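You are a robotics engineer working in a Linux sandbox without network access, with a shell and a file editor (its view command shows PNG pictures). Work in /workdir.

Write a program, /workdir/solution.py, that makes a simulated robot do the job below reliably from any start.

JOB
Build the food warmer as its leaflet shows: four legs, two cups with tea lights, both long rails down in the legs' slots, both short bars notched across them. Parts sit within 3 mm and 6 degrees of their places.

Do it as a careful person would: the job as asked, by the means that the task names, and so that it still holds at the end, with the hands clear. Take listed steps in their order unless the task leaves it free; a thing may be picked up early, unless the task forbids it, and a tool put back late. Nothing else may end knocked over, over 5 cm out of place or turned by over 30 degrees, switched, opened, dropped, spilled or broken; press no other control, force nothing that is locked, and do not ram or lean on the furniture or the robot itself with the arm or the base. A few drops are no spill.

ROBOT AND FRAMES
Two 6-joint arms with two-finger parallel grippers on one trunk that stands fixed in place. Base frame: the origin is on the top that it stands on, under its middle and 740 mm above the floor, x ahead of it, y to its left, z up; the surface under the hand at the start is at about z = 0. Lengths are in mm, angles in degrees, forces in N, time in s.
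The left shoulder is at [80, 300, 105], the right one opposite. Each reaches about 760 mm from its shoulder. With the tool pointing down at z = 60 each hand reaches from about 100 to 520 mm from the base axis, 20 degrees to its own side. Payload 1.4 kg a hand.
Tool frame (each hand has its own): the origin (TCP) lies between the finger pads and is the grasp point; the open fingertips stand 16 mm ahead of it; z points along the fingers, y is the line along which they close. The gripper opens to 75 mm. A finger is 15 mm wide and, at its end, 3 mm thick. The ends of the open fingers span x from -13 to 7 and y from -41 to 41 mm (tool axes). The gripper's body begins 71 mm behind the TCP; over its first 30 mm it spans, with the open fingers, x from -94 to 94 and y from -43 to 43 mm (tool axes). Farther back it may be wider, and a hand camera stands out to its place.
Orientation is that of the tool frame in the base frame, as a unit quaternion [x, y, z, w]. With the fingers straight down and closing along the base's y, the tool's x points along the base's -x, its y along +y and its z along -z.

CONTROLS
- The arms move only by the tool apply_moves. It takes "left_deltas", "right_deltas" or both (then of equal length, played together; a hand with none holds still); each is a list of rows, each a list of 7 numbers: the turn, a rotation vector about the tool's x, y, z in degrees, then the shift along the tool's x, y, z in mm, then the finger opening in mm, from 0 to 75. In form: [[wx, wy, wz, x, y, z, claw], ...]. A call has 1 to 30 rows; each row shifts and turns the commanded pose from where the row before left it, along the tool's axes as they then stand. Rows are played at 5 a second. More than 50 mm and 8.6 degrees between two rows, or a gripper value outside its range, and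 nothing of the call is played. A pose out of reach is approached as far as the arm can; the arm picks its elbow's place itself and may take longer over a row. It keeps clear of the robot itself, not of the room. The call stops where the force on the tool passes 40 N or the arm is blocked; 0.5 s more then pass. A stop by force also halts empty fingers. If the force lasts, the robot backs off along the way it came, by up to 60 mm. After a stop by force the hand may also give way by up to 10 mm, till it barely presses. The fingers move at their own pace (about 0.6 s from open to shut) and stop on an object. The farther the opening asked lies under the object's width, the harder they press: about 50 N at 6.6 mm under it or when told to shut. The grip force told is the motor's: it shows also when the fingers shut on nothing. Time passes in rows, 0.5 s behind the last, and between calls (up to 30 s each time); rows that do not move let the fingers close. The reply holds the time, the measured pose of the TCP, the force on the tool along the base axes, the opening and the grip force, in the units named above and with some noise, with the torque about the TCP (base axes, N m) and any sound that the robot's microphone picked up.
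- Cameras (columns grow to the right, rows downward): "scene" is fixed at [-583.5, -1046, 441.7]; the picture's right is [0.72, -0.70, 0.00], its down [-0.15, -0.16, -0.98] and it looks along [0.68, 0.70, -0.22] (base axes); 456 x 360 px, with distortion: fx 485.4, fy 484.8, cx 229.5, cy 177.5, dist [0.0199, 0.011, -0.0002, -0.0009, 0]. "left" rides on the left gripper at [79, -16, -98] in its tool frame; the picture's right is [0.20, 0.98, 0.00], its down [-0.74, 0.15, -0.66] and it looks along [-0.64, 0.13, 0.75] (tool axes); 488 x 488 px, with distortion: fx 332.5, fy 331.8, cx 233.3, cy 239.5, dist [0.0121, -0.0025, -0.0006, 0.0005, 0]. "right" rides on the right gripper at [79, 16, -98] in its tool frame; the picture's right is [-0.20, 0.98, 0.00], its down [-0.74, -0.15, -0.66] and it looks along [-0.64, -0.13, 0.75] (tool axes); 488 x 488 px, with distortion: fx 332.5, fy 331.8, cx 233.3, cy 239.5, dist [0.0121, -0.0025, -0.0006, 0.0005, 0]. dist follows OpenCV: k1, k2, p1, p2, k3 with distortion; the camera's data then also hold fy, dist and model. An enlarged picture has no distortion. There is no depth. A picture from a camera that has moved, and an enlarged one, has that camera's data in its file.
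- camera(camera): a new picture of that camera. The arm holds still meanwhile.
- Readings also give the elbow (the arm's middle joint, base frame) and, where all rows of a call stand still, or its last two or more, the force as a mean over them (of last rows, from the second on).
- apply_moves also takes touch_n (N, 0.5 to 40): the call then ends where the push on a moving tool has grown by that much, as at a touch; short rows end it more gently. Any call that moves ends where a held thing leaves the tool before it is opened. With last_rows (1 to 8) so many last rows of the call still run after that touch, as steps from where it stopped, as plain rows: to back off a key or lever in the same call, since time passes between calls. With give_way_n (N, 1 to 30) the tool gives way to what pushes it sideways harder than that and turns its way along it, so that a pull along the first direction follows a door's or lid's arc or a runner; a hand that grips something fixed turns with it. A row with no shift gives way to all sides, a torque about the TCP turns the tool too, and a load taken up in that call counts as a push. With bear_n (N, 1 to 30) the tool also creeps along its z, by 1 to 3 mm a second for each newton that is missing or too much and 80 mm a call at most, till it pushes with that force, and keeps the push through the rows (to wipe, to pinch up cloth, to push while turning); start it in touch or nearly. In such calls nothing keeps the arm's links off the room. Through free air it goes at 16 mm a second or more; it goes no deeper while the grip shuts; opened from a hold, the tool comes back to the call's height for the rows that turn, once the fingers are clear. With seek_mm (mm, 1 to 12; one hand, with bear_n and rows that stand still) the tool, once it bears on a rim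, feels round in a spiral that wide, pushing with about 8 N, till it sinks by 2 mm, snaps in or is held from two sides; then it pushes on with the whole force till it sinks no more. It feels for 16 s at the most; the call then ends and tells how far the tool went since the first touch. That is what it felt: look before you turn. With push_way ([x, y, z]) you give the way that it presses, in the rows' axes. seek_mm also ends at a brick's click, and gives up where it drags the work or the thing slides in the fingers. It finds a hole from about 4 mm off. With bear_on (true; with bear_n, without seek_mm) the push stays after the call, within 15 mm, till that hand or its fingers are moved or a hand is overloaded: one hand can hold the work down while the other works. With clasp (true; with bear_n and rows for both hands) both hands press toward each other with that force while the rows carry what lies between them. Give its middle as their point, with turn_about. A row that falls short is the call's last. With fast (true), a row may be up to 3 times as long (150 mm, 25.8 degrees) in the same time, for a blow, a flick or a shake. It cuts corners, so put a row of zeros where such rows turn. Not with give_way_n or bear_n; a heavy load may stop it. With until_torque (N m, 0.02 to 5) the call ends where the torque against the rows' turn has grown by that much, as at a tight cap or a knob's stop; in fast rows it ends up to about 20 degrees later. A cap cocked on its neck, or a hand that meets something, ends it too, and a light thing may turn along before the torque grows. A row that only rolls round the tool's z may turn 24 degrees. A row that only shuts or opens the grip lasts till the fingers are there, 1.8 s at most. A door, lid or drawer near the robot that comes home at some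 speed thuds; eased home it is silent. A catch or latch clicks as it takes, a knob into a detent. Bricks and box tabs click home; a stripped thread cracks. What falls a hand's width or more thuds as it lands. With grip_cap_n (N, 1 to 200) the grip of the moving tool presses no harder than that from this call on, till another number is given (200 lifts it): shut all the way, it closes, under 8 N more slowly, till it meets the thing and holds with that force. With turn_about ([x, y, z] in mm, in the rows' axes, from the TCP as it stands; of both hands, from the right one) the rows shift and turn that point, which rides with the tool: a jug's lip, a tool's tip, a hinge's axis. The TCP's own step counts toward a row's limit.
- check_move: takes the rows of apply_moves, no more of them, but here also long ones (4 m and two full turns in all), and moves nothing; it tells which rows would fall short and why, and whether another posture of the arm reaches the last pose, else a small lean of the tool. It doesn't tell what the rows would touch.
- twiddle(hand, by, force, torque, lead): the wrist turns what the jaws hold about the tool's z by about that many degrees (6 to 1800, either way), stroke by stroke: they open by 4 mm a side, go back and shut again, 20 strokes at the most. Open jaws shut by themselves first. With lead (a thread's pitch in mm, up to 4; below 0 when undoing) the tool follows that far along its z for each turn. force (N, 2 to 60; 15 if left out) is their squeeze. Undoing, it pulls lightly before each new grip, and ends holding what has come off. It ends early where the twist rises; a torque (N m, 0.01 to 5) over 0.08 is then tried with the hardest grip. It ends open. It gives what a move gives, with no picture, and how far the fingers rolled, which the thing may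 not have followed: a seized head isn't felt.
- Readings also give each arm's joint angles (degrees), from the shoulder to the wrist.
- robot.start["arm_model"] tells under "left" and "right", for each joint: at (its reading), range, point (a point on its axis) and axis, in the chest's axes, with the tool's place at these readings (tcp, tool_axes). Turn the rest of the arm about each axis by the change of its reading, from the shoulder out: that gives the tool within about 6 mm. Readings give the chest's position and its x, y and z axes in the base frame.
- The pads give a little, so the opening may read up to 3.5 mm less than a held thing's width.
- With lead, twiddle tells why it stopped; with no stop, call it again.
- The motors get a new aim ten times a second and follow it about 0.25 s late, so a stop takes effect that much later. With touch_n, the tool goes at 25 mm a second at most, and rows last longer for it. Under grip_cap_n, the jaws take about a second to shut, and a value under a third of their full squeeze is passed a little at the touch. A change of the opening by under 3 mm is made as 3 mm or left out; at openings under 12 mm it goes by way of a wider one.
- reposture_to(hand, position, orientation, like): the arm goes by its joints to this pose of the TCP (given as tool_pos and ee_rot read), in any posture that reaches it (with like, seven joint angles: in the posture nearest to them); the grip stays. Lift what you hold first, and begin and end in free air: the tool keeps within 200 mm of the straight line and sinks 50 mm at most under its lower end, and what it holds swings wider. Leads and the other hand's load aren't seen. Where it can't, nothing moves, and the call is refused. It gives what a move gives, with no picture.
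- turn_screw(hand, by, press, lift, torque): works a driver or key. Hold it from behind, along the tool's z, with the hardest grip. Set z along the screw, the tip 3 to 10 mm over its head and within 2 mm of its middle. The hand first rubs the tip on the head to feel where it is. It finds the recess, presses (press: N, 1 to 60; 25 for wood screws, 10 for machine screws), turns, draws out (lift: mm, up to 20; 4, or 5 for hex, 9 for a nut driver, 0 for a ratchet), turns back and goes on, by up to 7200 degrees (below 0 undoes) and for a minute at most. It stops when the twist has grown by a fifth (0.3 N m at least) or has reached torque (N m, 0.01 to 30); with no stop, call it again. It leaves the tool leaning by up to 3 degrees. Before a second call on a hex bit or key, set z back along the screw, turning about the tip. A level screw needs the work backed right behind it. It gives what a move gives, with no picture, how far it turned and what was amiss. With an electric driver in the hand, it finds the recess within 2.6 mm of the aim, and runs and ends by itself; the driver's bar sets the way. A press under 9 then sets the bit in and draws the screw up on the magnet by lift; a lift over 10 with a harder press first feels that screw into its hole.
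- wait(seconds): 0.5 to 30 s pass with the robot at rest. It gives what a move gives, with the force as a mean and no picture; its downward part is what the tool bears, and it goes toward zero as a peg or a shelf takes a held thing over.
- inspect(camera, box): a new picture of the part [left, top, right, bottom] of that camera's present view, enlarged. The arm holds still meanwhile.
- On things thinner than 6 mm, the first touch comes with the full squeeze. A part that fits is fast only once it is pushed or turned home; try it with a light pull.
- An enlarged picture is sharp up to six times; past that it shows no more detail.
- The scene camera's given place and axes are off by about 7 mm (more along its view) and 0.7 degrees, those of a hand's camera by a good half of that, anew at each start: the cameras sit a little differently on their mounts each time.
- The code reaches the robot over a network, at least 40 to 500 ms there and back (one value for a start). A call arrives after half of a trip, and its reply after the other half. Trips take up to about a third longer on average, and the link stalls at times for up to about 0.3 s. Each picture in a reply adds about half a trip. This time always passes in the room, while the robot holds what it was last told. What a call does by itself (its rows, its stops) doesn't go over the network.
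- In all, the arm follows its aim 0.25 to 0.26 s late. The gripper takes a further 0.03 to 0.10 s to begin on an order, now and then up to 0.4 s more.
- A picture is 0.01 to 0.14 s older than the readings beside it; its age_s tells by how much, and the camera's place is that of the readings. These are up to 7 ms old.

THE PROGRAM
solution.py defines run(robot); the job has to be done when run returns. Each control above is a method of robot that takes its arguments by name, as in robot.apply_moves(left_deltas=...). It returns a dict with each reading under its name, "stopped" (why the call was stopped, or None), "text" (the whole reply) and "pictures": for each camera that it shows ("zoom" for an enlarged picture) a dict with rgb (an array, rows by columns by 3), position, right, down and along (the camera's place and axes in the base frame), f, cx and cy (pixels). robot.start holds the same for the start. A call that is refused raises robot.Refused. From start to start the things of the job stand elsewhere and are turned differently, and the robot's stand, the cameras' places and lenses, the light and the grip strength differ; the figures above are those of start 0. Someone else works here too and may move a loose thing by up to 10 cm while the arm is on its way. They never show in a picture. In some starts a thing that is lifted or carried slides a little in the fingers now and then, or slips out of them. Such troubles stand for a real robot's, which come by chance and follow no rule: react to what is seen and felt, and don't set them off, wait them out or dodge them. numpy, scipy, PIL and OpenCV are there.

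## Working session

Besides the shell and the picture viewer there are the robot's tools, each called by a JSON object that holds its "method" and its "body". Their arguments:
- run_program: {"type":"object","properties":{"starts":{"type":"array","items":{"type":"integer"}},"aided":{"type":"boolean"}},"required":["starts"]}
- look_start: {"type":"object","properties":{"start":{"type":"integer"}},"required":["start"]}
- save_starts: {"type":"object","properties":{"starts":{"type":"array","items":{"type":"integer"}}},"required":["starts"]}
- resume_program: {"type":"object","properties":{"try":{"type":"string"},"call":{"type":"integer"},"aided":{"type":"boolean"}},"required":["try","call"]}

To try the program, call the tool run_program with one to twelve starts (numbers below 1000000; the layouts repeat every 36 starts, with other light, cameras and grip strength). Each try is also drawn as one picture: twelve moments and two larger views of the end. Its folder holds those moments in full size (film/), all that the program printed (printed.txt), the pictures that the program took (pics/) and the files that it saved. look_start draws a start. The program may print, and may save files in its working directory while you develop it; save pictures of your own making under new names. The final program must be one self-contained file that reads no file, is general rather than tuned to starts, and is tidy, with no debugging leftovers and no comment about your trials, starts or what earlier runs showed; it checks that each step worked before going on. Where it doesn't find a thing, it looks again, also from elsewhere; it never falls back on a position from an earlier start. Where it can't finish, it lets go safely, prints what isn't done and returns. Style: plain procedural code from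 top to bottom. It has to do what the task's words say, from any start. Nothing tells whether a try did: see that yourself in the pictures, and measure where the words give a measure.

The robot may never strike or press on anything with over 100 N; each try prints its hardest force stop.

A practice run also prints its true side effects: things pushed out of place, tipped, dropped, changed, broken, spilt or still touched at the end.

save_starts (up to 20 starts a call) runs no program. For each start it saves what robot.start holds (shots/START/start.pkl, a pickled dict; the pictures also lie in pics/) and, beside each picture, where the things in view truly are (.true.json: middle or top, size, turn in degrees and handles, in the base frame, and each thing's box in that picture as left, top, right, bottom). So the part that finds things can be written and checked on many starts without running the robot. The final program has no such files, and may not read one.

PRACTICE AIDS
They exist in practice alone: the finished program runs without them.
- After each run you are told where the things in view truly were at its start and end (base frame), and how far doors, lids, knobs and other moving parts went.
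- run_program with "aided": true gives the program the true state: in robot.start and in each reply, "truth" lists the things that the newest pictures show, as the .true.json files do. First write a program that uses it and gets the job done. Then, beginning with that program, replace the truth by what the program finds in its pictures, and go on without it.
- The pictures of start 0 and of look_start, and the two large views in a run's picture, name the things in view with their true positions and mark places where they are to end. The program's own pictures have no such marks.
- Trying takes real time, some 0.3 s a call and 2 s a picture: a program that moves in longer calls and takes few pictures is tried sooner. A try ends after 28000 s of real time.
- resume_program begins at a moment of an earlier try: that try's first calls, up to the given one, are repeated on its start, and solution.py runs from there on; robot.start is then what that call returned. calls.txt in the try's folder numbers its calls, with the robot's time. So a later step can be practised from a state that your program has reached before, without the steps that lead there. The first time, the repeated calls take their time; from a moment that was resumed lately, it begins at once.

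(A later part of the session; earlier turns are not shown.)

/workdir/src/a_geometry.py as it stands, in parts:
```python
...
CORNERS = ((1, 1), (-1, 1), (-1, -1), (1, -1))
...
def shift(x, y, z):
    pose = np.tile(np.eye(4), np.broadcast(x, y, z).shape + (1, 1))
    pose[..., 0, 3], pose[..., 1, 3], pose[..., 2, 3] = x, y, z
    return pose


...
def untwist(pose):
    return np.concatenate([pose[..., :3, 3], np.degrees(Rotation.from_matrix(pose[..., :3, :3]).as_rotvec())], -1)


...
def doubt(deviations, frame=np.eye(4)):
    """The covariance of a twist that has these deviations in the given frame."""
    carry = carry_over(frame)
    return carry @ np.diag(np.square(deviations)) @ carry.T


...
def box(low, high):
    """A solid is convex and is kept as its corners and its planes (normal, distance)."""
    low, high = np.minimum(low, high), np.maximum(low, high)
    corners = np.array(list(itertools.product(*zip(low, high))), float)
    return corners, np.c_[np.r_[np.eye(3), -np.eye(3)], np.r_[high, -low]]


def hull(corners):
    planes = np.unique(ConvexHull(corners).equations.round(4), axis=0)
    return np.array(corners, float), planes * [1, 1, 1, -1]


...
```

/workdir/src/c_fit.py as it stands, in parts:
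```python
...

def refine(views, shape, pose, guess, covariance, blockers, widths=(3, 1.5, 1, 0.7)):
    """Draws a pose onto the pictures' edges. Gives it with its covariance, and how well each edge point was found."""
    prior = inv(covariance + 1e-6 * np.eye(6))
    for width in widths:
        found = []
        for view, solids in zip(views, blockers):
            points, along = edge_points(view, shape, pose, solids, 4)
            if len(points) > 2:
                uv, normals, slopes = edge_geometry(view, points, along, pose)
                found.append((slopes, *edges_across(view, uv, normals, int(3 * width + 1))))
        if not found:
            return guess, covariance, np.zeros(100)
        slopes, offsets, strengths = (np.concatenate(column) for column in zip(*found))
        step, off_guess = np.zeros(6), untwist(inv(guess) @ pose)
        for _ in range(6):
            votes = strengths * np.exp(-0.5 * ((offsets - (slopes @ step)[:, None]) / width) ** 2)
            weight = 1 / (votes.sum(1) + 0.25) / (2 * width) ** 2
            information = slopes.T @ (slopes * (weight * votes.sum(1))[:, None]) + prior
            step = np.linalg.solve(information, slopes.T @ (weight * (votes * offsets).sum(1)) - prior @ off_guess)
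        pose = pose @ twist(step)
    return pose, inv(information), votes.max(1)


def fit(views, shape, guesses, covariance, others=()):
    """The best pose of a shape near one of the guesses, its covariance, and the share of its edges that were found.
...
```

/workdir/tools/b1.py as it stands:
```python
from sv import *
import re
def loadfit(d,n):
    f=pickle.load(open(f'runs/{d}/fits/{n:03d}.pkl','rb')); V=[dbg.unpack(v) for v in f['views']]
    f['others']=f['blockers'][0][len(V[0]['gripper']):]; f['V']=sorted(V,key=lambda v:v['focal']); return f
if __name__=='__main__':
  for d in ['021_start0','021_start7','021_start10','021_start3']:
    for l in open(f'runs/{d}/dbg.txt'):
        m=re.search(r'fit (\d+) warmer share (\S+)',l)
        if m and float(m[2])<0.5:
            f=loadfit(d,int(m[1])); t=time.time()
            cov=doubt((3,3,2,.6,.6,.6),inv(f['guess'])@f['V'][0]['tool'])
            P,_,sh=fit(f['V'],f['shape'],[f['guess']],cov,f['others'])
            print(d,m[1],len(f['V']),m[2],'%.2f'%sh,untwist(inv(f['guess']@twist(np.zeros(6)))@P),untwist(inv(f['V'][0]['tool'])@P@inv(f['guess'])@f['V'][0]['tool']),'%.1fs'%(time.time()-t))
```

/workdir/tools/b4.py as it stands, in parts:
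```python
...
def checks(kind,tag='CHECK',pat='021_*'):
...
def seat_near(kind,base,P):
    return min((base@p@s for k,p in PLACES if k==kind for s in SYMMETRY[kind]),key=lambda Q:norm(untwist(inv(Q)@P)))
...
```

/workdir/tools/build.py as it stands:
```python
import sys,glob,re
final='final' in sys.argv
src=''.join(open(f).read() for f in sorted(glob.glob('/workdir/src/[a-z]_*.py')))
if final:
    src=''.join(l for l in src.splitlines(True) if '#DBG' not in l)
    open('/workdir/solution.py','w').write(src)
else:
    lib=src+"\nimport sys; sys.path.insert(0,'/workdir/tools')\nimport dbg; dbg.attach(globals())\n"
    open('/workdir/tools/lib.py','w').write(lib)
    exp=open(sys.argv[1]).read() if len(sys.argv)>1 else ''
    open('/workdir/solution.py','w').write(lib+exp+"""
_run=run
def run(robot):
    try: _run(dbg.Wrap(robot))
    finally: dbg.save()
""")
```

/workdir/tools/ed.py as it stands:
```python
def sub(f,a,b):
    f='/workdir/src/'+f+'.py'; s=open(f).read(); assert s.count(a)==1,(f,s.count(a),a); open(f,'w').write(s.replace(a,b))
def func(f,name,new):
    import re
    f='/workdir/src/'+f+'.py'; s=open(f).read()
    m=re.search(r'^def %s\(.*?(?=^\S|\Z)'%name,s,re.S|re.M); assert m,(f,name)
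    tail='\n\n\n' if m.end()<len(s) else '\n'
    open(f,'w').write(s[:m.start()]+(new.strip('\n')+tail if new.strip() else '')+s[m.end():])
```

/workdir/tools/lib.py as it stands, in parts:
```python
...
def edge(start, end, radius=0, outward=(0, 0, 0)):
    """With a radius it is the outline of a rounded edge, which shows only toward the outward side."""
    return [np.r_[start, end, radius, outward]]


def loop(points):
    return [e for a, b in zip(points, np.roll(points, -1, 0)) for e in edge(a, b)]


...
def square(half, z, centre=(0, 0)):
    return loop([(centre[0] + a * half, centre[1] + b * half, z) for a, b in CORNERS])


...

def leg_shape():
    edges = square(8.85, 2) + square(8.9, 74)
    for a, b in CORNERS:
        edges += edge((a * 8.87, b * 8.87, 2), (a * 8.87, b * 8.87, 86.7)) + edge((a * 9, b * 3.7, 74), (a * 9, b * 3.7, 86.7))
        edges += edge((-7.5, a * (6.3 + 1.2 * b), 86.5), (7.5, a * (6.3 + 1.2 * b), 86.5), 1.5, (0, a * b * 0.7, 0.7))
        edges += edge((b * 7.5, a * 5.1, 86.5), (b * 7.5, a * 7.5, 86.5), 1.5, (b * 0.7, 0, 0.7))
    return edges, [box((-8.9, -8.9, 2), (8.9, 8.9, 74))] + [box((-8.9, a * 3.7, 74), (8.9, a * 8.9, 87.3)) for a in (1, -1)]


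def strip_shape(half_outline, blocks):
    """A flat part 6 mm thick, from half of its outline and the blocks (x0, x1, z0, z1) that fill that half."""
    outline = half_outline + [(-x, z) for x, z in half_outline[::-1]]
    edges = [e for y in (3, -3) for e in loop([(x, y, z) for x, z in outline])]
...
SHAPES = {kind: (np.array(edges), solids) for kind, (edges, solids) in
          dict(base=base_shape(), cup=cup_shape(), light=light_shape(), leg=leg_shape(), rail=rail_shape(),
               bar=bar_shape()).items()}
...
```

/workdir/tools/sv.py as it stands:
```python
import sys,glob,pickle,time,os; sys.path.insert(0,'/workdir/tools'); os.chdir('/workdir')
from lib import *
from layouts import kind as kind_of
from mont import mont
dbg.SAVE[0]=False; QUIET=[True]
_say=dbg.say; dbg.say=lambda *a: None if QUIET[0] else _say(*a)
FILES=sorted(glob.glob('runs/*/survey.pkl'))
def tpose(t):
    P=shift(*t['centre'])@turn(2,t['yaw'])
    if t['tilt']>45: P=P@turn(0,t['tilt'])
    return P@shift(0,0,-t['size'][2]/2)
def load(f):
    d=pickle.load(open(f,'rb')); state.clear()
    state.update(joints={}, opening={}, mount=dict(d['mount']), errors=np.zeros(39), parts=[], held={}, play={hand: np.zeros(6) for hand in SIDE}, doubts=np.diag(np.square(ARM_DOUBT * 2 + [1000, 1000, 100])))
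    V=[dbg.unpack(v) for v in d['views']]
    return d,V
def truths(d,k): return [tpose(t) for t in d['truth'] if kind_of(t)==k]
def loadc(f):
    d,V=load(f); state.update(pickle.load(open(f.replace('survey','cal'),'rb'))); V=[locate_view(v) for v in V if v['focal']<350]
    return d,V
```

View /workdir/pics/m.png

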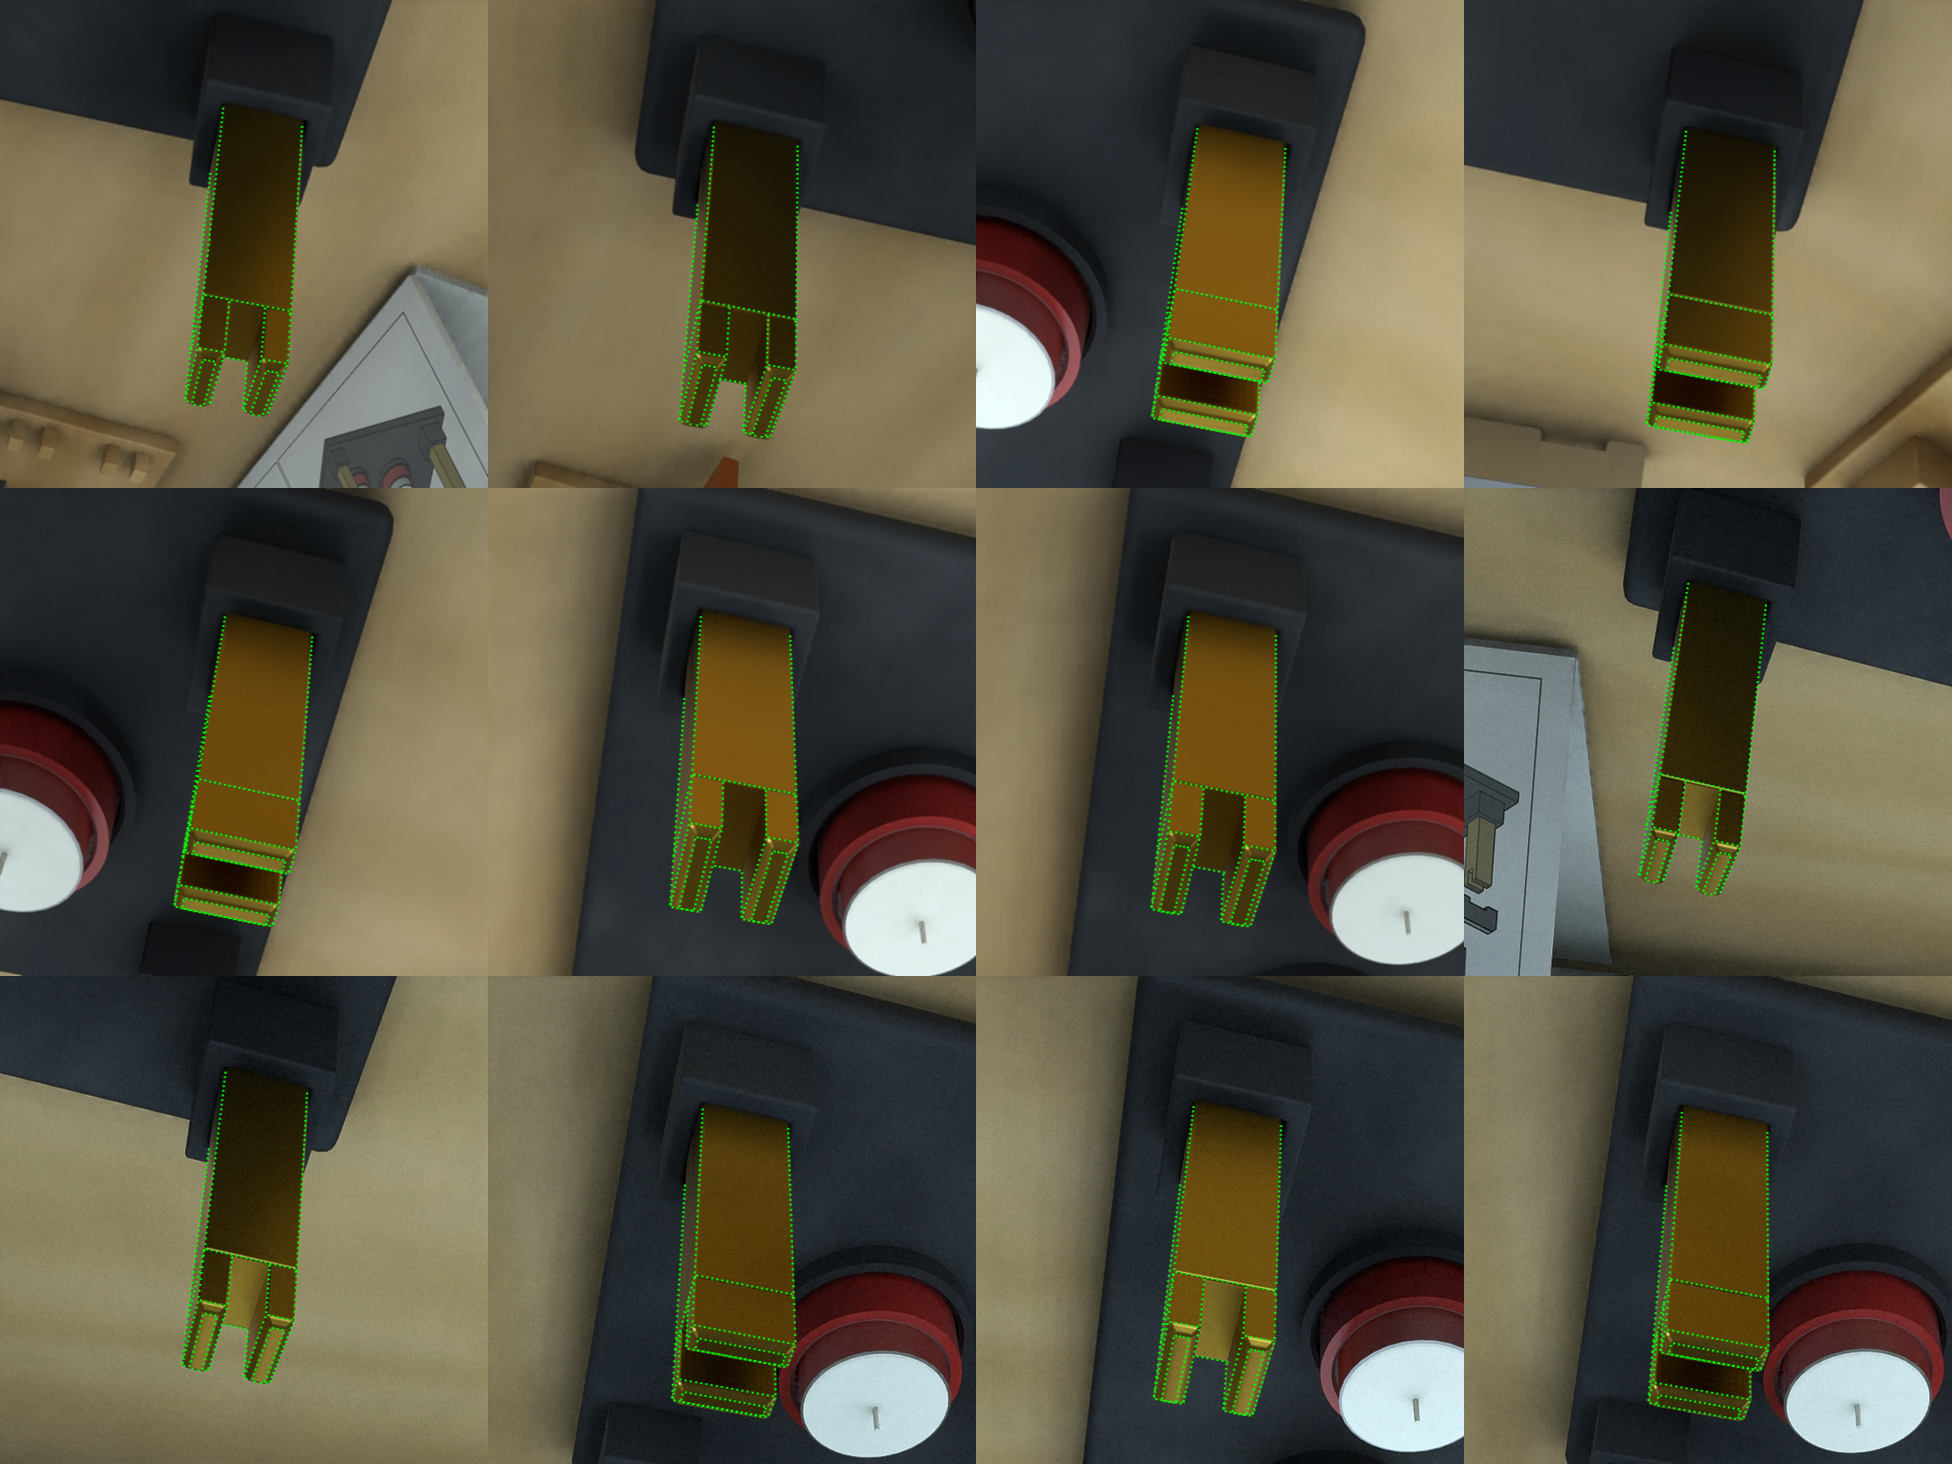

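```bash
cd /workdir && python - <<'E'
import sys; sys.path.insert(0,'/workdir/tools')
from ed import *
func('b_models','leg_shape','''
def leg_shape():
    edges, solids = square(8.85, 2) + square(8.85, 73.9), [box((-8.85, -8.85, 2), (8.85, 8.85, 73.9))]
    for a, b in np.multiply(CORNERS, 8.85):
        edges += edge((a, b, 2), (a, b, 86.5)) + edge((a, 0.407 * b, 73.9), (a, 0.407 * b, 86.5))
    for side in (6.23, -6.23):
        foot, neck, top = ([(a * x, side + b * y, z) for a, b in CORNERS] for x, y, z in
                           ((8.85, 2.62, 73.9), (8.85, 2.62, 86.5), (7.5, 1.27, 88)))
        edges += loop(neck) + loop(top)
        solids.append(hull(foot + neck + top))
    return edges, solids
''')
sub('c_fit','widths=(3, 1.5, 1, 0.7)','widths=(4, 2.5, 1.5, 1, 0.7)')
E
python tools/build.py; cat > tools/b5.py <<'E'
from b4 import *
def same(V): return [dict(v,pose=V[0]['pose'],gripper=V[0]['gripper']) for v in V]
print('CHECK free')
for d,a,b in checks('leg'):
    S=seat_near('leg',b['res'][0],a['res'][0]); P,_,sh=fit(a['V'],SHAPES['leg'],[S@shift(1,-1,1)],doubt((3,3,3,2,2,2)),a['others'])
    print(d,'%.2f'%sh,untwist(inv(S)@P))
print('held')
for d,a,b in checks('leg','PASSED'):
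    S=seat_near('leg',b['res'][0],a['res'][0]); T=inv(a['V'][0]['tool'])@S
    n=[int(f[-7:-4]) for f in sorted(glob.glob(f'runs/{d}/fits/*.pkl')) if 0]
    P,_,sh=fit(same(a['V']),SHAPES['leg'],[S@shift(1,-1,1)],doubt((3,3,3,2,2,2)),a['others'])
    h=loadfit(d,a['n']-2); h=h if h['kind']=='leg' else loadfit(d,a['n']-3)
    if h['kind']!='leg': h=loadfit(d,a['n']-4)
    S2=h['V'][0]['tool']@T; Q,_,sh2=fit(same(h['V']),SHAPES['leg'],[S2@shift(1,-1,1)],doubt((3,3,3,2,2,2)),h['others'])
    print(d,'%.2f'%sh,untwist(inv(S)@P),'hover %.2f'%sh2,untwist(inv(S2)@Q),'old',untwist(inv(S2)@h['res'][0])[:3])
E
sed -i "s/f\['V'\]=sorted/f['n']=n; f['V']=sorted/" tools/b1.py; python tools/b5.py
```

```text
CHECK free
021_start0 0.71 [-0.23 -0.43  0.65 -0.05 -0.28 -0.09]
021_start0 0.71 [-0.67  0.18  1.06 -0.09  0.06  0.6 ]
021_start0 0.75 [ 0.1   2.01 -1.83  0.68  0.13 -0.17]
021_start0 0.78 [-0.44  0.22  0.24  0.37  0.1   0.2 ]
021_start0 0.77 [-0.39  3.58 -2.54  1.2   0.47  0.59]
021_start0 0.68 [ 1.29  0.46 -1.75 -0.06  0.11 -0.27]
021_start0 0.64 [ 1.26  0.1  -1.08 -0.19 -0.08 -0.39]
021_start10 0.61 [ 0.91  0.75 -0.3   0.51  0.01  2.53]
021_start10 0.76 [-0.78 -0.01  0.84  0.03  0.14  0.18]
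021_start10 0.68 [-1.09  2.92 -0.62  1.42  0.4  -0.26]
021_start10 0.69 [ 0.52 -0.46 -0.88  0.1   0.32 -0.22]
021_start10 0.68 [-0.99  2.83 -0.85  1.39  0.34 -0.46]
021_start10 0.66 [ 0.05 -0.56 -0.15 -0.03  0.54  0.15]
021_start3 0.53 [ 2.09  1.47 -1.67  0.14 -0.03  2.83]
021_start3 0.71 [-0.55  0.09  0.36  0.02  0.65 -0.13]
021_start3 0.80 [-0.34  0.68  0.13  0.48  0.08 -0.01]
021_start7 0.71 [-0.53 -0.39  0.14 -0.04  0.03 -0.29]
021_start7 0.71 [ 0.21  1.29 -1.13  0.12  0.14  0.55]
021_start7 0.78 [-0.32 -0.37  0.71  0.12  0.25  0.31]
held
021_start0 0.74 [ 0.33 -0.29  0.29 -0.06  0.16  0.01] hover 0.79 [-0.92 -0.39  0.38 -0.02  0.65 -0.05] old [-0.15 -0.29 -0.3 ]
021_start0 0.69 [-1.09  0.09  1.07 -0.32  0.19  0.35] hover 0.75 [-1.05  0.18  1.03 -0.24  0.12  0.14] old [-0.86  0.22  0.84]
021_start0 0.76 [-0.13  2.24  0.43  0.79  0.23 -0.26] hover 0.73 [ 0.17  0.23  0.97  0.21  0.17 -0.26] old [0.12 0.56 0.44]
021_start0 0.82 [-0.47  0.21  0.43  0.42  0.22  0.57] hover 0.84 [-0.29 -0.43  0.53  0.12  0.12  0.32] old [-0.24 -0.15  0.08]
021_start0 0.79 [-0.51  2.97 -0.24  1.08 -0.19  0.31] hover 0.75 [-0.04  0.52  0.43  0.4  -0.21 -0.54] old [-0.08  0.78 -0.01]
021_start0 0.61 [ 2.65  0.8   0.86  0.66 -1.79  0.83] hover 0.60 [ 0.85  0.23  0.78  0.28 -0.59  0.41] old [1.12 0.29 0.29]
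021_start0 0.58 [ 1.94  0.2   1.17  0.31 -2.15  0.51] hover 0.63 [ 0.85 -0.09  0.68 -0.03 -0.53  0.01] old [ 0.95 -0.05  0.43]
021_start10 0.73 [ 0.68 -0.11  0.13 -0.31 -0.39  0.11] hover 0.72 [ 0.65 -0.16  0.22 -0.33 -0.65 -0.04] old [ 0.13 -0.17  0.15]
021_start10 0.71 [ 1.26  0.23 -0.52 -0.47  0.29 -0.2 ] hover 0.72 [ 1.54  0.33 -0.45 -0.39  0.02 -0.17] old [ 1.81  0.36 -0.65]
021_start10 0.68 [-0.89  3.77 -0.89  2.05 -0.17  1.07] hover 0.67 [-0.41  0.86 -0.35  0.85  0.05 -0.08] old [-0.5   1.33 -1.13]
021_start10 0.66 [ 0.96 -0.33  1.96  0.07 -1.45 -0.42] hover 0.67 [ 0.93 -0.35  1.43 -0.05 -0.76 -0.3 ] old [ 1.08 -0.35  1.1 ]
021_start10 0.58 [-0.01 -0.45  0.43 -2.01 -0.83  0.38] hover 0.63 [-0.73  3.07  0.96  0.55 -0.19 -0.29] old [-0.82  3.14  0.84]
021_start10 0.67 [ 1.2  -0.12 -0.12  0.16 -0.87  0.17] hover 0.68 [-0.13 -0.39  0.26  0.06 -0.55  0.06] old [ 0.17 -0.33 -0.34]
021_start3 0.71 [ 0.7   0.38  0.07  0.18 -0.46 -0.02] hover 0.75 [ 0.46  0.43  0.09  0.22 -0.37 -0.15] old [ 0.51  0.44 -0.03]
021_start3 0.68 [ 1.7   0.63 -0.14  0.19 -1.54  0.43] hover 0.68 [ 0.7   0.32  0.1   0.03 -1.17  0.23] old [ 1.05  0.39 -0.62]
021_start3 0.82 [-0.69  0.58  0.26  0.82  0.13 -0.01] hover 0.82 [-0.47 -0.06  0.33  0.51 -0.04 -0.07] old [-0.49  0.21 -0.11]
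021_start7 0.68 [ 0.74 -0.17 -0.37 -0.15  0.41 -0.17] hover 0.73 [ 0.18 -0.17 -0.2  -0.12  0.56 -0.48] old [ 0.02 -0.09  0.2 ]
021_start7 0.80 [-0.61  3.87 -1.84  0.99  0.22  1.  ] hover 0.77 [ 0.01  1.16 -0.95  0.36  0.36  0.47] old [-0.06  1.53 -1.52]
021_start7 0.82 [-0.48  0.24  0.35  0.42 -0.    0.51] hover 0.81 [-0.4  -0.4   0.39  0.06  0.03  0.12] old [-0.43 -0.04 -0.26]
```

```bash
cd /workdir && wc -l src/*.py && cat src/a_geometry.py src/b_models.py src/c_fit.py
```

```text
  167 src/a_geometry.py
  102 src/b_models.py
  182 src/c_fit.py
  118 src/d_arm.py
   77 src/e_room.py
  139 src/f_find.py
  129 src/g_plan.py
  161 src/h_move.py
  216 src/i_look.py
  200 src/j_work.py
 1491 total
"""Builds the food warmer: cups, tea lights, legs, rails and bars, in the order of its leaflet.

Poses are 4 x 4 matrices in the base frame, in mm and degrees. Parts are found by their colour and
measured by fitting their edges to the hand cameras' pictures. A part's frame lies in the middle of its
underside, with x along its length or its slot.
"""
import itertools

import cv2
import numpy as np
from numpy.linalg import inv, norm
from scipy.spatial import ConvexHull
from scipy.spatial.transform import Rotation

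SIDE = {"left": 1, "right": -1}
OTHER = {"left": "right", "right": "left"}
CORNERS = ((1, 1), (-1, 1), (-1, -1), (1, -1))
state = {}


# ---------------------------------------------------------------- poses and solids

def turn(axis, degrees):
    """A turn about axis 0, 1 or 2. Like shift, it also takes arrays."""
    angle = np.radians(degrees)
    i, j = (axis + 1) % 3, (axis + 2) % 3
    pose = np.tile(np.eye(4), np.shape(angle) + (1, 1))
    pose[..., i, i] = pose[..., j, j] = np.cos(angle)
    pose[..., j, i] = np.sin(angle)
    pose[..., i, j] = -np.sin(angle)
    return pose


def shift(x, y, z):
    pose = np.tile(np.eye(4), np.broadcast(x, y, z).shape + (1, 1))
    pose[..., 0, 3], pose[..., 1, 3], pose[..., 2, 3] = x, y, z
    return pose


def twist(step):
    """The pose for a shift and a rotation vector, six numbers in all."""
    step = np.asarray(step, float)
    pose = shift(step[..., 0], step[..., 1], step[..., 2])
    pose[..., :3, :3] = Rotation.from_rotvec(np.radians(step[..., 3:])).as_matrix()
    return pose


def untwist(pose):
    return np.concatenate([pose[..., :3, 3], np.degrees(Rotation.from_matrix(pose[..., :3, :3]).as_rotvec())], -1)


def at(pose, points):
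    """Points given in the frame of a pose (or of each of many), seen from outside."""
    points = np.asarray(points, float)
    if pose.ndim == 2:
        return points @ pose[:3, :3].T + pose[:3, 3]
    return points @ pose[..., :3, :3].swapaxes(-1, -2) + pose[..., None, :3, 3]


def unit(vectors):
    return vectors / np.maximum(norm(vectors, axis=-1, keepdims=True), 1e-9)


def yaw_of(pose):
    return np.degrees(np.arctan2(pose[1, 0], pose[0, 0]))


def tilt_of(pose):
    return np.degrees(np.arccos(np.clip(pose[2, 2], -1, 1)))


def carry_over(pose):
    """Takes a small twist from the frame of the pose into the outer frame."""
    axes = pose[:3, :3]
    return np.block([[axes, np.radians(np.cross(pose[:3, 3], axes.T).T)], [np.zeros((3, 3)), axes]])


def doubt(deviations, frame=np.eye(4)):
    """The covariance of a twist that has these deviations in the given frame."""
    carry = carry_over(frame)
    return carry @ np.diag(np.square(deviations)) @ carry.T


def narrower(first, second):
    """What is left of two independent doubts."""
    return inv(inv(first + 1e-6 * np.eye(6)) + inv(second + 1e-6 * np.eye(6)))


def box(low, high):
    """A solid is convex and is kept as its corners and its planes (normal, distance)."""
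    low, high = np.minimum(low, high), np.maximum(low, high)
    corners = np.array(list(itertools.product(*zip(low, high))), float)
    return corners, np.c_[np.r_[np.eye(3), -np.eye(3)], np.r_[high, -low]]


def hull(corners):
    planes = np.unique(ConvexHull(corners).equations.round(4), axis=0)
    return np.array(corners, float), planes * [1, 1, 1, -1]


def rim(radius, z, count, centre=(0, 0)):
    angle = np.arange(count) * 2 * np.pi / count
    return np.c_[centre[0] + radius * np.cos(angle), centre[1] + radius * np.sin(angle), np.full(count, z)]


def drum(radius, low, high, centre=(0, 0), count=16):
    return hull(np.r_[rim(radius, low, count, centre), rim(radius, high, count, centre)])


def placed(solids, pose):
    moved = []
    for corners, planes in solids:
        normals = planes[:, :3] @ pose[:3, :3].T
        moved.append((at(pose, corners), np.c_[normals, planes[:, 3] + normals @ pose[:3, 3]]))
    return moved


def hidden(points, eye, solids, grow):
    """Which of the points lie behind a solid as seen from the eye."""
    result = np.zeros(len(points), bool)
    for _, planes in solids:
        rate = (points - eye) @ planes[:, :3].T
        rate[np.abs(rate) < 1e-9] = 1e-9
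        cut = (planes[:, 3] + grow - planes[:, :3] @ eye) / rate
        result |= np.where(rate < 0, cut, 0).max(1) < np.where(rate > 0, cut, 1).min(1).clip(max=1)
    return result


# ---------------------------------------------------------------- the arms

UPPER_ARM, FOREARM, FOREARM_ANGLE = 264, np.hypot(245, 60), np.arctan2(60, 245)
FLANGE_TO_TOOL = turn(1, 90) @ shift(44, 0, 166.3)
LOWEST, HIGHEST = np.array([-140, -88, -62, -88, -88, -118]), np.array([140, 118, 85, 88, 88, 118])
TOOL_DOWN = turn(1, 180)


def links(hand, joints):
    """The frames of elbow, wrist, hand root and tool at these joint angles."""
    q = np.moveaxis(joints, -1, 0)
    elbow = shift(60, 300 * SIDE[hand], 105) @ turn(2, q[0]) @ shift(20, 0, 0) @ turn(1, q[1]) @ shift(0, 0, UPPER_ARM)
    wrist = elbow @ turn(1, q[2]) @ shift(245, 0, 60)
    root = wrist @ turn(1, q[3]) @ shift(74, 0, 0)
    return elbow, wrist, root, root @ turn(2, q[4]) @ turn(0, q[5]) @ FLANGE_TO_TOOL


def forward(hand, joints):
    return links(hand, joints)[3]


def inverse(hand, pose):
    """The joint angles for a pose of the tool, or for each of many. A stretched elbow is past its limit."""
    flange = shift(-60, -300 * SIDE[hand], -105) @ pose @ inv(FLANGE_TO_TOOL)
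    swing = np.arctan2(flange[..., 1, 3], flange[..., 0, 3])
    flange = turn(2, -np.degrees(swing)) @ flange
    side = np.arcsin(np.clip(flange[..., 1, 0], -1, 1))
    pitch = np.arctan2(-flange[..., 2, 0], flange[..., 0, 0])
    roll = np.arctan2(-flange[..., 1, 2], flange[..., 1, 1])
    out, up = flange[..., 0, 3] - 20 - 74 * np.cos(pitch), flange[..., 2, 3] + 74 * np.sin(pitch)
    bend = np.arccos(np.clip((out ** 2 + up ** 2 - UPPER_ARM ** 2 - FOREARM ** 2) / (2 * UPPER_ARM * FOREARM), -1, 1))
    shoulder = np.arctan2(out, up) - np.arctan2(FOREARM * np.sin(bend), UPPER_ARM + FOREARM * np.cos(bend))
    elbow = bend + FOREARM_ANGLE - np.pi / 2
    return np.degrees(np.stack([swing, shoulder, elbow, pitch - shoulder - elbow, side, roll], -1))


def joint_room(joints):
    """How many degrees the nearest joint limit is away. The elbow's limit lies short of the stretch."""
    return np.minimum(joints - LOWEST, HIGHEST - joints).min(-1)


# ---------------------------------------------------------------- the shapes of parts and fingers

def edge(start, end, radius=0, outward=(0, 0, 0)):
    """With a radius it is the outline of a rounded edge, which shows only toward the outward side."""
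    return [np.r_[start, end, radius, outward]]


def loop(points):
    return [e for a, b in zip(points, np.roll(points, -1, 0)) for e in edge(a, b)]


def circle(radius, z, centre=(0, 0)):
    return loop(rim(radius * 1.001, z, 48, centre))


def square(half, z, centre=(0, 0)):
    return loop([(centre[0] + a * half, centre[1] + b * half, z) for a, b in CORNERS])


def tube(inner, outer, low, high):
    stave = [box((inner + 0.1, -0.14 * outer, low), (0.99 * outer, 0.14 * outer, high))]
    return [solid for angle in range(0, 360, 15) for solid in placed(stave, turn(2, angle))]


def base_shape():
    edges, solids = [], [box((-111, -79, 1), (111, 79, 12)), box((-109, -77, 0), (109, 77, 13))]
    for s in (1, -1):
        edges += edge((-109, s * 77, 10), (109, s * 77, 10), 3, (0, s * 0.7, 0.7))
        edges += edge((s * 109, -77, 10), (s * 109, 77, 10), 3, (s * 0.7, 0, 0.7))
        edges += circle(27.1, 19.1, (s * 40, 0)) + circle(24.3, 19.1, (s * 40, 0))
    for x, y in np.multiply(CORNERS, (90, 56)):
        edges += square(13.73, 35, (x, y)) + square(9.55, 35, (x, y))
        for a, b in np.multiply(CORNERS, 13.73):
            edges += edge((x + a, y + b, 16), (x + a, y + b, 35))
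        solids.append(box((x - 13.73, y - 13.73, 13), (x + 13.73, y + 13.73, 35)))
    return edges, solids


def cup_shape():
    return circle(23.5, 20) + circle(20.77, 20) + circle(23.5, 1.3), [drum(23.4, 1.3, 19.9, count=32)]


def light_shape():
    return circle(19, 23.7) + circle(18.3, 24) + circle(19, 0.65), [drum(18.95, 0.65, 23.6, count=32)]


def leg_shape():
    edges, solids = square(8.85, 2) + square(8.85, 73.9), [box((-8.85, -8.85, 2), (8.85, 8.85, 73.9))]
    for a, b in np.multiply(CORNERS, 8.85):
        edges += edge((a, b, 2), (a, b, 86.5)) + edge((a, 0.407 * b, 73.9), (a, 0.407 * b, 86.5))
    for side in (6.23, -6.23):
        foot, neck, top = ([(a * x, side + b * y, z) for a, b in CORNERS] for x, y, z in
                           ((8.85, 2.62, 73.9), (8.85, 2.62, 86.5), (7.5, 1.27, 88)))
        edges += loop(neck) + loop(top)
        solids.append(hull(foot + neck + top))
    return edges, solids


def strip_shape(half_outline, blocks):
    """A flat part 6 mm thick, from half of its outline and the blocks (x0, x1, z0, z1) that fill that half."""
    outline = half_outline + [(-x, z) for x, z in half_outline[::-1]]
    edges = [e for y in (3, -3) for e in loop([(x, y, z) for x, z in outline])]
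    edges += [e for x, z in outline for e in edge((x, -3, z), (x, 3, z))]
    return edges, [box((s * x0, -3, z0), (s * x1, 3, z1)) for x0, x1, z0, z1 in blocks for s in (1, -1)]


def rail_shape():
    outline = [(78.4, 0), (80, 1.6), (80, 4), (100, 4), (100, 1.6), (101.6, 0), (112, 0), (112, 20.2), (108.2, 24),
               (46.7, 24), (45.7, 23), (45.7, 11.6), (38.3, 11.6), (38.3, 23), (37.3, 24)]
    return strip_shape(outline, [(0, 37.3, 0, 24), (0, 78.4, 0, 11.6), (46.7, 108.2, 4, 24), (101.6, 112, 0, 20.2)])


def bar_shape():
    outline = [(51.1, 0), (52.3, 1.2), (52.3, 12.4), (59.7, 12.4), (59.7, 1.2), (60.9, 0), (80, 0), (80, 20.2), (76.2, 24)]
    return strip_shape(outline, [(0, 51.1, 0, 24), (0, 76.2, 12.4, 24), (60.9, 80, 0, 20.2)])


def finger_shape(opening):
    """The edges of both fingers, and the solids of the gripper that its camera sees, in the tool frame."""
    lines = [((8.4, -0.93, 13), (8.76, 2.63, -48)), ((7.32, 3.33, 12), (7.41, 6.61, -7)),
             ((7.64, 7.55, -13), (7.9, 21.01, -46)), ((-6.69, -0.33, 12), (-39.12, 1.4, -24))]
    lines += [((6.25, 0.6, 16), (6.25, 1.9, 16))] * 3
    edges, solids = [], [box((-94, -44, -85), (6, 44, -63))]
    for s in (1, -1):
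        for line in lines:
            edges += edge(*(np.add(line, (0, opening / 2, 0)) * (1, s, 1)))
        solids += placed(FINGER[s], shift(0, s * opening / 2, 0))
    return np.array(edges), solids


def finger_solids(s):
    levels = [(15, -4, 0, 2.5), (-10, -25, 0.8, 6.5), (-46, -58, 2.7, 20), (-62, -94, 3.5, 22)]
    rings = [[(x, s * y, z) for x in (back, 7) for y in (inner, outer)] for z, back, inner, outer in levels]
    return [hull(a + b) for a, b in zip(rings, rings[1:])]


FINGER = {s: finger_solids(s) for s in (1, -1)}
SHAPES = {kind: (np.array(edges), solids) for kind, (edges, solids) in
          dict(base=base_shape(), cup=cup_shape(), light=light_shape(), leg=leg_shape(), rail=rail_shape(),
               bar=bar_shape()).items()}


# ---------------------------------------------------------------- fitting a shape to pictures

def make_view(picture, hand):
    """A picture without distortion, with the gripper that hides part of it."""
    rgb, focal, centre = picture["rgb"], picture["f"], np.array([picture["cx"], picture["cy"]])
    if "dist" in picture:
        lens = np.array([[focal, 0, centre[0]], [0, picture["fy"], centre[1]], [0, 0, 1]])
        ideal = np.array([[focal, 0, centre[0]], [0, focal, centre[1]], [0, 0, 1]])
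        maps = cv2.initUndistortRectifyMap(lens, np.array(picture["dist"]), None, ideal, rgb.shape[1::-1], cv2.CV_32FC1)
        rgb = cv2.remap(rgb, *maps, cv2.INTER_CUBIC, borderMode=cv2.BORDER_REPLICATE)
    joints = state["joints"][hand] + state["play"][hand]
    return locate_view(dict(rgb=rgb, focal=focal, centre=centre, hand=hand, joints=joints, opening=state["opening"][hand]))


def smooth(view):
    return cv2.GaussianBlur(view["rgb"].astype(np.float32) + 12, (0, 0), 0.7)


def locate_view(view):
    """Gives a view its place by the arm's latest calibration."""
    tool = true_pose(view["hand"], view["joints"])
    view.update(tool=tool, pose=tool @ state["mount"][view["hand"]], gripper=placed(finger_shape(view["opening"])[1], tool))
    return view


def pixels(view, points):
    local = (points - view["pose"][:3, 3]) @ view["pose"][:3, :3]
    return local[..., :2] / np.maximum(local[..., 2:], 1) * view["focal"] + view["centre"]


def in_sight(view, points, blockers, border=4):
    """Which points lie in the picture with no blocker in front of them."""
    uv, eye = pixels(view, points), view["pose"][:3, 3]
    free = ((points - eye) @ view["pose"][:3, 2] > 20) & (uv > border).all(1)
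    free &= (uv < np.array(view["rgb"].shape[1::-1]) - 1 - border).all(1)
    free[free] = ~hidden(points[free], eye, blockers, 0.8)
    return free


def edge_points(view, shape, pose, blockers, spacing, border=4):
    """Points on the visible edges of a shape, in its own frame, and the edges' directions there."""
    edges, solids = shape
    eye = at(inv(pose), view["pose"][:3, 3])
    length = norm(pixels(view, at(pose, edges[:, :3])) - pixels(view, at(pose, edges[:, 3:6])), axis=1)
    count = np.clip(length / spacing + np.arange(len(edges)) * 0.618 % 1, 0, 150).astype(int)
    rows = np.repeat(edges, count, 0)
    share = (np.arange(len(rows)) - np.repeat(np.cumsum(count) - count, count) + 0.5) / np.repeat(count, count)
    along = rows[:, 3:6] - rows[:, :3]
    points = rows[:, :3] + along * share[:, None]
    across = unit(np.cross(along, points - eye))
    facing = (across * rows[:, 7:]).sum(1)
    points += across * np.where(facing < 0, -rows[:, 6], rows[:, 6])[:, None]
    keep = in_sight(view, at(pose, points), blockers, border) & ((np.abs(facing) > 0.7) | ~rows[:, 7:].any(1))
    keep[keep] = ~hidden(points[keep], eye, solids, -0.15)
    return points[keep], unit(along[keep])


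def edge_geometry(view, points, along, pose):
    """Where edge points lie in the picture, their normals there, and how far a twist moves them that way."""
    uv = pixels(view, at(pose, points))
    normals = unit(pixels(view, at(pose, points + 0.1 * along)) - uv)[:, ::-1] * (-1, 1)
    in_camera = inv(view["pose"]) @ pose
    local = at(in_camera, points)
    slope = np.c_[normals, -(normals * local[:, :2]).sum(1) / local[:, 2]] * view["focal"] / local[:, 2:]
    slope = slope @ in_camera[:3, :3]
    return uv, normals, np.c_[slope, np.radians(np.cross(points, slope))]


def edges_across(view, uv, normals, reach):
    """The offsets and strengths of the picture's edges along each normal."""
    steps = np.arange(-reach - 1, reach + 1.01, 0.5)
    colours = 0
    for aside in (-1.5, 0, 1.5):
        spots = (uv + aside * normals[:, ::-1] * (1, -1))[:, None] + steps[:, None] * normals[:, None]
        colours += cv2.remap(view["image"], spots.astype(np.float32), None, cv2.INTER_CUBIC,
                             borderMode=cv2.BORDER_REPLICATE) / 3
    change = (colours[:, 2:] - colours[:, :-2]) / colours[:, 1:-1]
    contrast = np.sqrt(change.mean(2) ** 2 + 9 * change.var(2))
    linear = contrast * colours.mean(2)[:, 1:-1] ** 2
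    before, here, after = linear[:, :-2], linear[:, 1:-1], linear[:, 2:]
    peak, contrast = (here > before) & (here >= after), contrast[:, 1:-1]
    offsets = steps[2:-2] + 0.25 * (before - after) / np.minimum(before - 2 * here + after, -1e-9) * peak
    return offsets, peak * contrast ** 2 / (contrast ** 2 + 0.03 ** 2) * np.minimum(contrast / 0.15 + 0.4, 1)


def edge_maps(view, spread):
    """For each of twelve directions, how much of an edge there is within so many pixels."""
    maps = view["maps"]
    if not maps:
        logs = np.log(view["image"])
        logs = logs + 2 * (logs - logs.mean(2, keepdims=True))
        dx, dy = cv2.Sobel(logs, cv2.CV_32F, 1, 0) / 8, cv2.Sobel(logs, cv2.CV_32F, 0, 1) / 8
        cos, sin = (cv2.GaussianBlur(m.mean(2), (0, 0), 1) for m in (dx * dx - dy * dy, 2 * dx * dy))
        size = np.hypot(cos, sin) + 1e-9
        strength = size / (size + 0.025 ** 2) * np.minimum(1.3 * size / cv2.dilate(size, np.ones((5, 5))), 1)
        match = (np.maximum(cos * np.cos(a) + sin * np.sin(a), 0) / size for a in np.arange(12) * np.pi / 6)
        maps[0] = [(255 * strength * np.square(m * m)).astype(np.uint8) for m in match]
    if spread not in maps:
        disc = cv2.getStructuringElement(cv2.MORPH_ELLIPSE, (2 * spread + 1,) * 2)
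        wide = [cv2.GaussianBlur(cv2.dilate(m, disc), (0, 0), 0.5 + spread / 2) for m in maps[0]]
        maps[spread] = np.pad(wide, ((0, 0), (1, 1), (1, 1)), constant_values=38)
    return maps[spread]


def search(view, shape, guess, covariance, blockers, keep):
    """The few poses within the given doubt at which the shape's edges best meet the picture's."""
    random = np.random.default_rng(0)
    points, along = edge_points(view, shape, guess, blockers, 5, -10)
    if len(points) < 8:
        return [guess]
    chosen = random.permutation(len(points))[:160]
    points = points[chosen]
    uv, normals, _ = edge_geometry(view, points, along[chosen], guess)
    direction = np.round(np.arctan2(normals[:, 1], normals[:, 0]) * 12 / np.pi).astype(int) % 12
    variances, axes = np.linalg.eigh(covariance)
    scale = (axes * np.sqrt(variances.clip(0))).T

    def project(trials):
        return pixels(view, at(guess @ twist(trials @ scale), points))

    def score(trials, spread):
        maps = edge_maps(view, spread)
        spots = np.rint(project(trials) + 1).astype(int).clip(0, np.array(maps.shape[:0:-1]) - 1)
        return maps[direction, spots[..., 1], spots[..., 0]].mean(1) / 255 - 0.004 * (trials ** 2).sum(1)

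    motion = (project(0.01 * np.eye(6)) - uv).reshape(6, -1) / 0.01
    metric = motion @ motion.T / len(points)
    trials = random.normal(size=(2500, 6)) * np.linspace(0, 2, 2500)[:, None] ** 0.4
    for spread in [s for s in (12, 6, 3, 1) if s < max(0.6 * np.sqrt(np.trace(metric)), 2)]:
        stride = np.linalg.cholesky(inv(metric / (0.6 * spread) ** 2 + 4 * np.eye(6))).T
        trials = trials[np.argsort(-score(trials, spread))[:30]]
        for size in (1, 1, 1, 0.5, 0.5):
            near = trials[:, None] + size * random.normal(size=(30, 24, 6)) @ stride
            near[:, 0] = trials
            scores = score(near.reshape(-1, 6), spread).reshape(30, -1)
            trials = near[np.arange(30), scores.argmax(1)]
    best = []
    for trial in trials[np.argsort(-scores.max(1))]:
        if all((trial - other) @ metric @ (trial - other) > 4 for other in best):
            best.append(trial)
    return [guess @ twist(trial @ scale) for trial in best[:keep]]


def refine(views, shape, pose, guess, covariance, blockers, widths=(4, 2.5, 1.5, 1, 0.7)):
    """Draws a pose onto the pictures' edges. Gives it with its covariance, and how well each edge point was found."""
    prior = inv(covariance + 1e-6 * np.eye(6))
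    for width in widths:
        found = []
        for view, solids in zip(views, blockers):
            points, along = edge_points(view, shape, pose, solids, 4)
            if len(points) > 2:
                uv, normals, slopes = edge_geometry(view, points, along, pose)
                found.append((slopes, *edges_across(view, uv, normals, int(3 * width + 1))))
        if not found:
            return guess, covariance, np.zeros(100)
        slopes, offsets, strengths = (np.concatenate(column) for column in zip(*found))
        step, off_guess = np.zeros(6), untwist(inv(guess) @ pose)
        for _ in range(6):
            votes = strengths * np.exp(-0.5 * ((offsets - (slopes @ step)[:, None]) / width) ** 2)
            weight = 1 / (votes.sum(1) + 0.25) / (2 * width) ** 2
            information = slopes.T @ (slopes * (weight * votes.sum(1))[:, None]) + prior
            step = np.linalg.solve(information, slopes.T @ (weight * (votes * offsets).sum(1)) - prior @ off_guess)
        pose = pose @ twist(step)
    return pose, inv(information), votes.max(1)


def fit(views, shape, guesses, covariance, others=()):
    """The best pose of a shape near one of the guesses, its covariance, and the share of its edges that were found.
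    The views are of one scene, the widest first, and each narrows the search for the next."""
    views = [dict(view, image=smooth(view), maps={}) for view in views]
    blockers = [view["gripper"] + list(others) for view in views]
    results = [(guess, covariance / 25, None, guess) for guess in guesses]
    for count, view in enumerate(views):
        results = [refine(views[:count + 1], shape, start, guess, covariance, blockers) + (guess,)
                   for pose, spread, _, guess in results
                   for start in search(view, shape, pose, narrower(25 * spread, 2 * covariance), blockers[count], 1 + 4 // len(results))]
        results = sorted(results, key=lambda result: -(result[2] - 0.3).sum())[:2]
    pose, spread, votes, guess = results[0]
    dbg.fitted(views, shape, (pose, spread, votes.sum() / (len(votes) + 10)), blockers, guess, covariance)  #DBG
    return pose, spread, votes.sum() / (len(votes) + 10)
```

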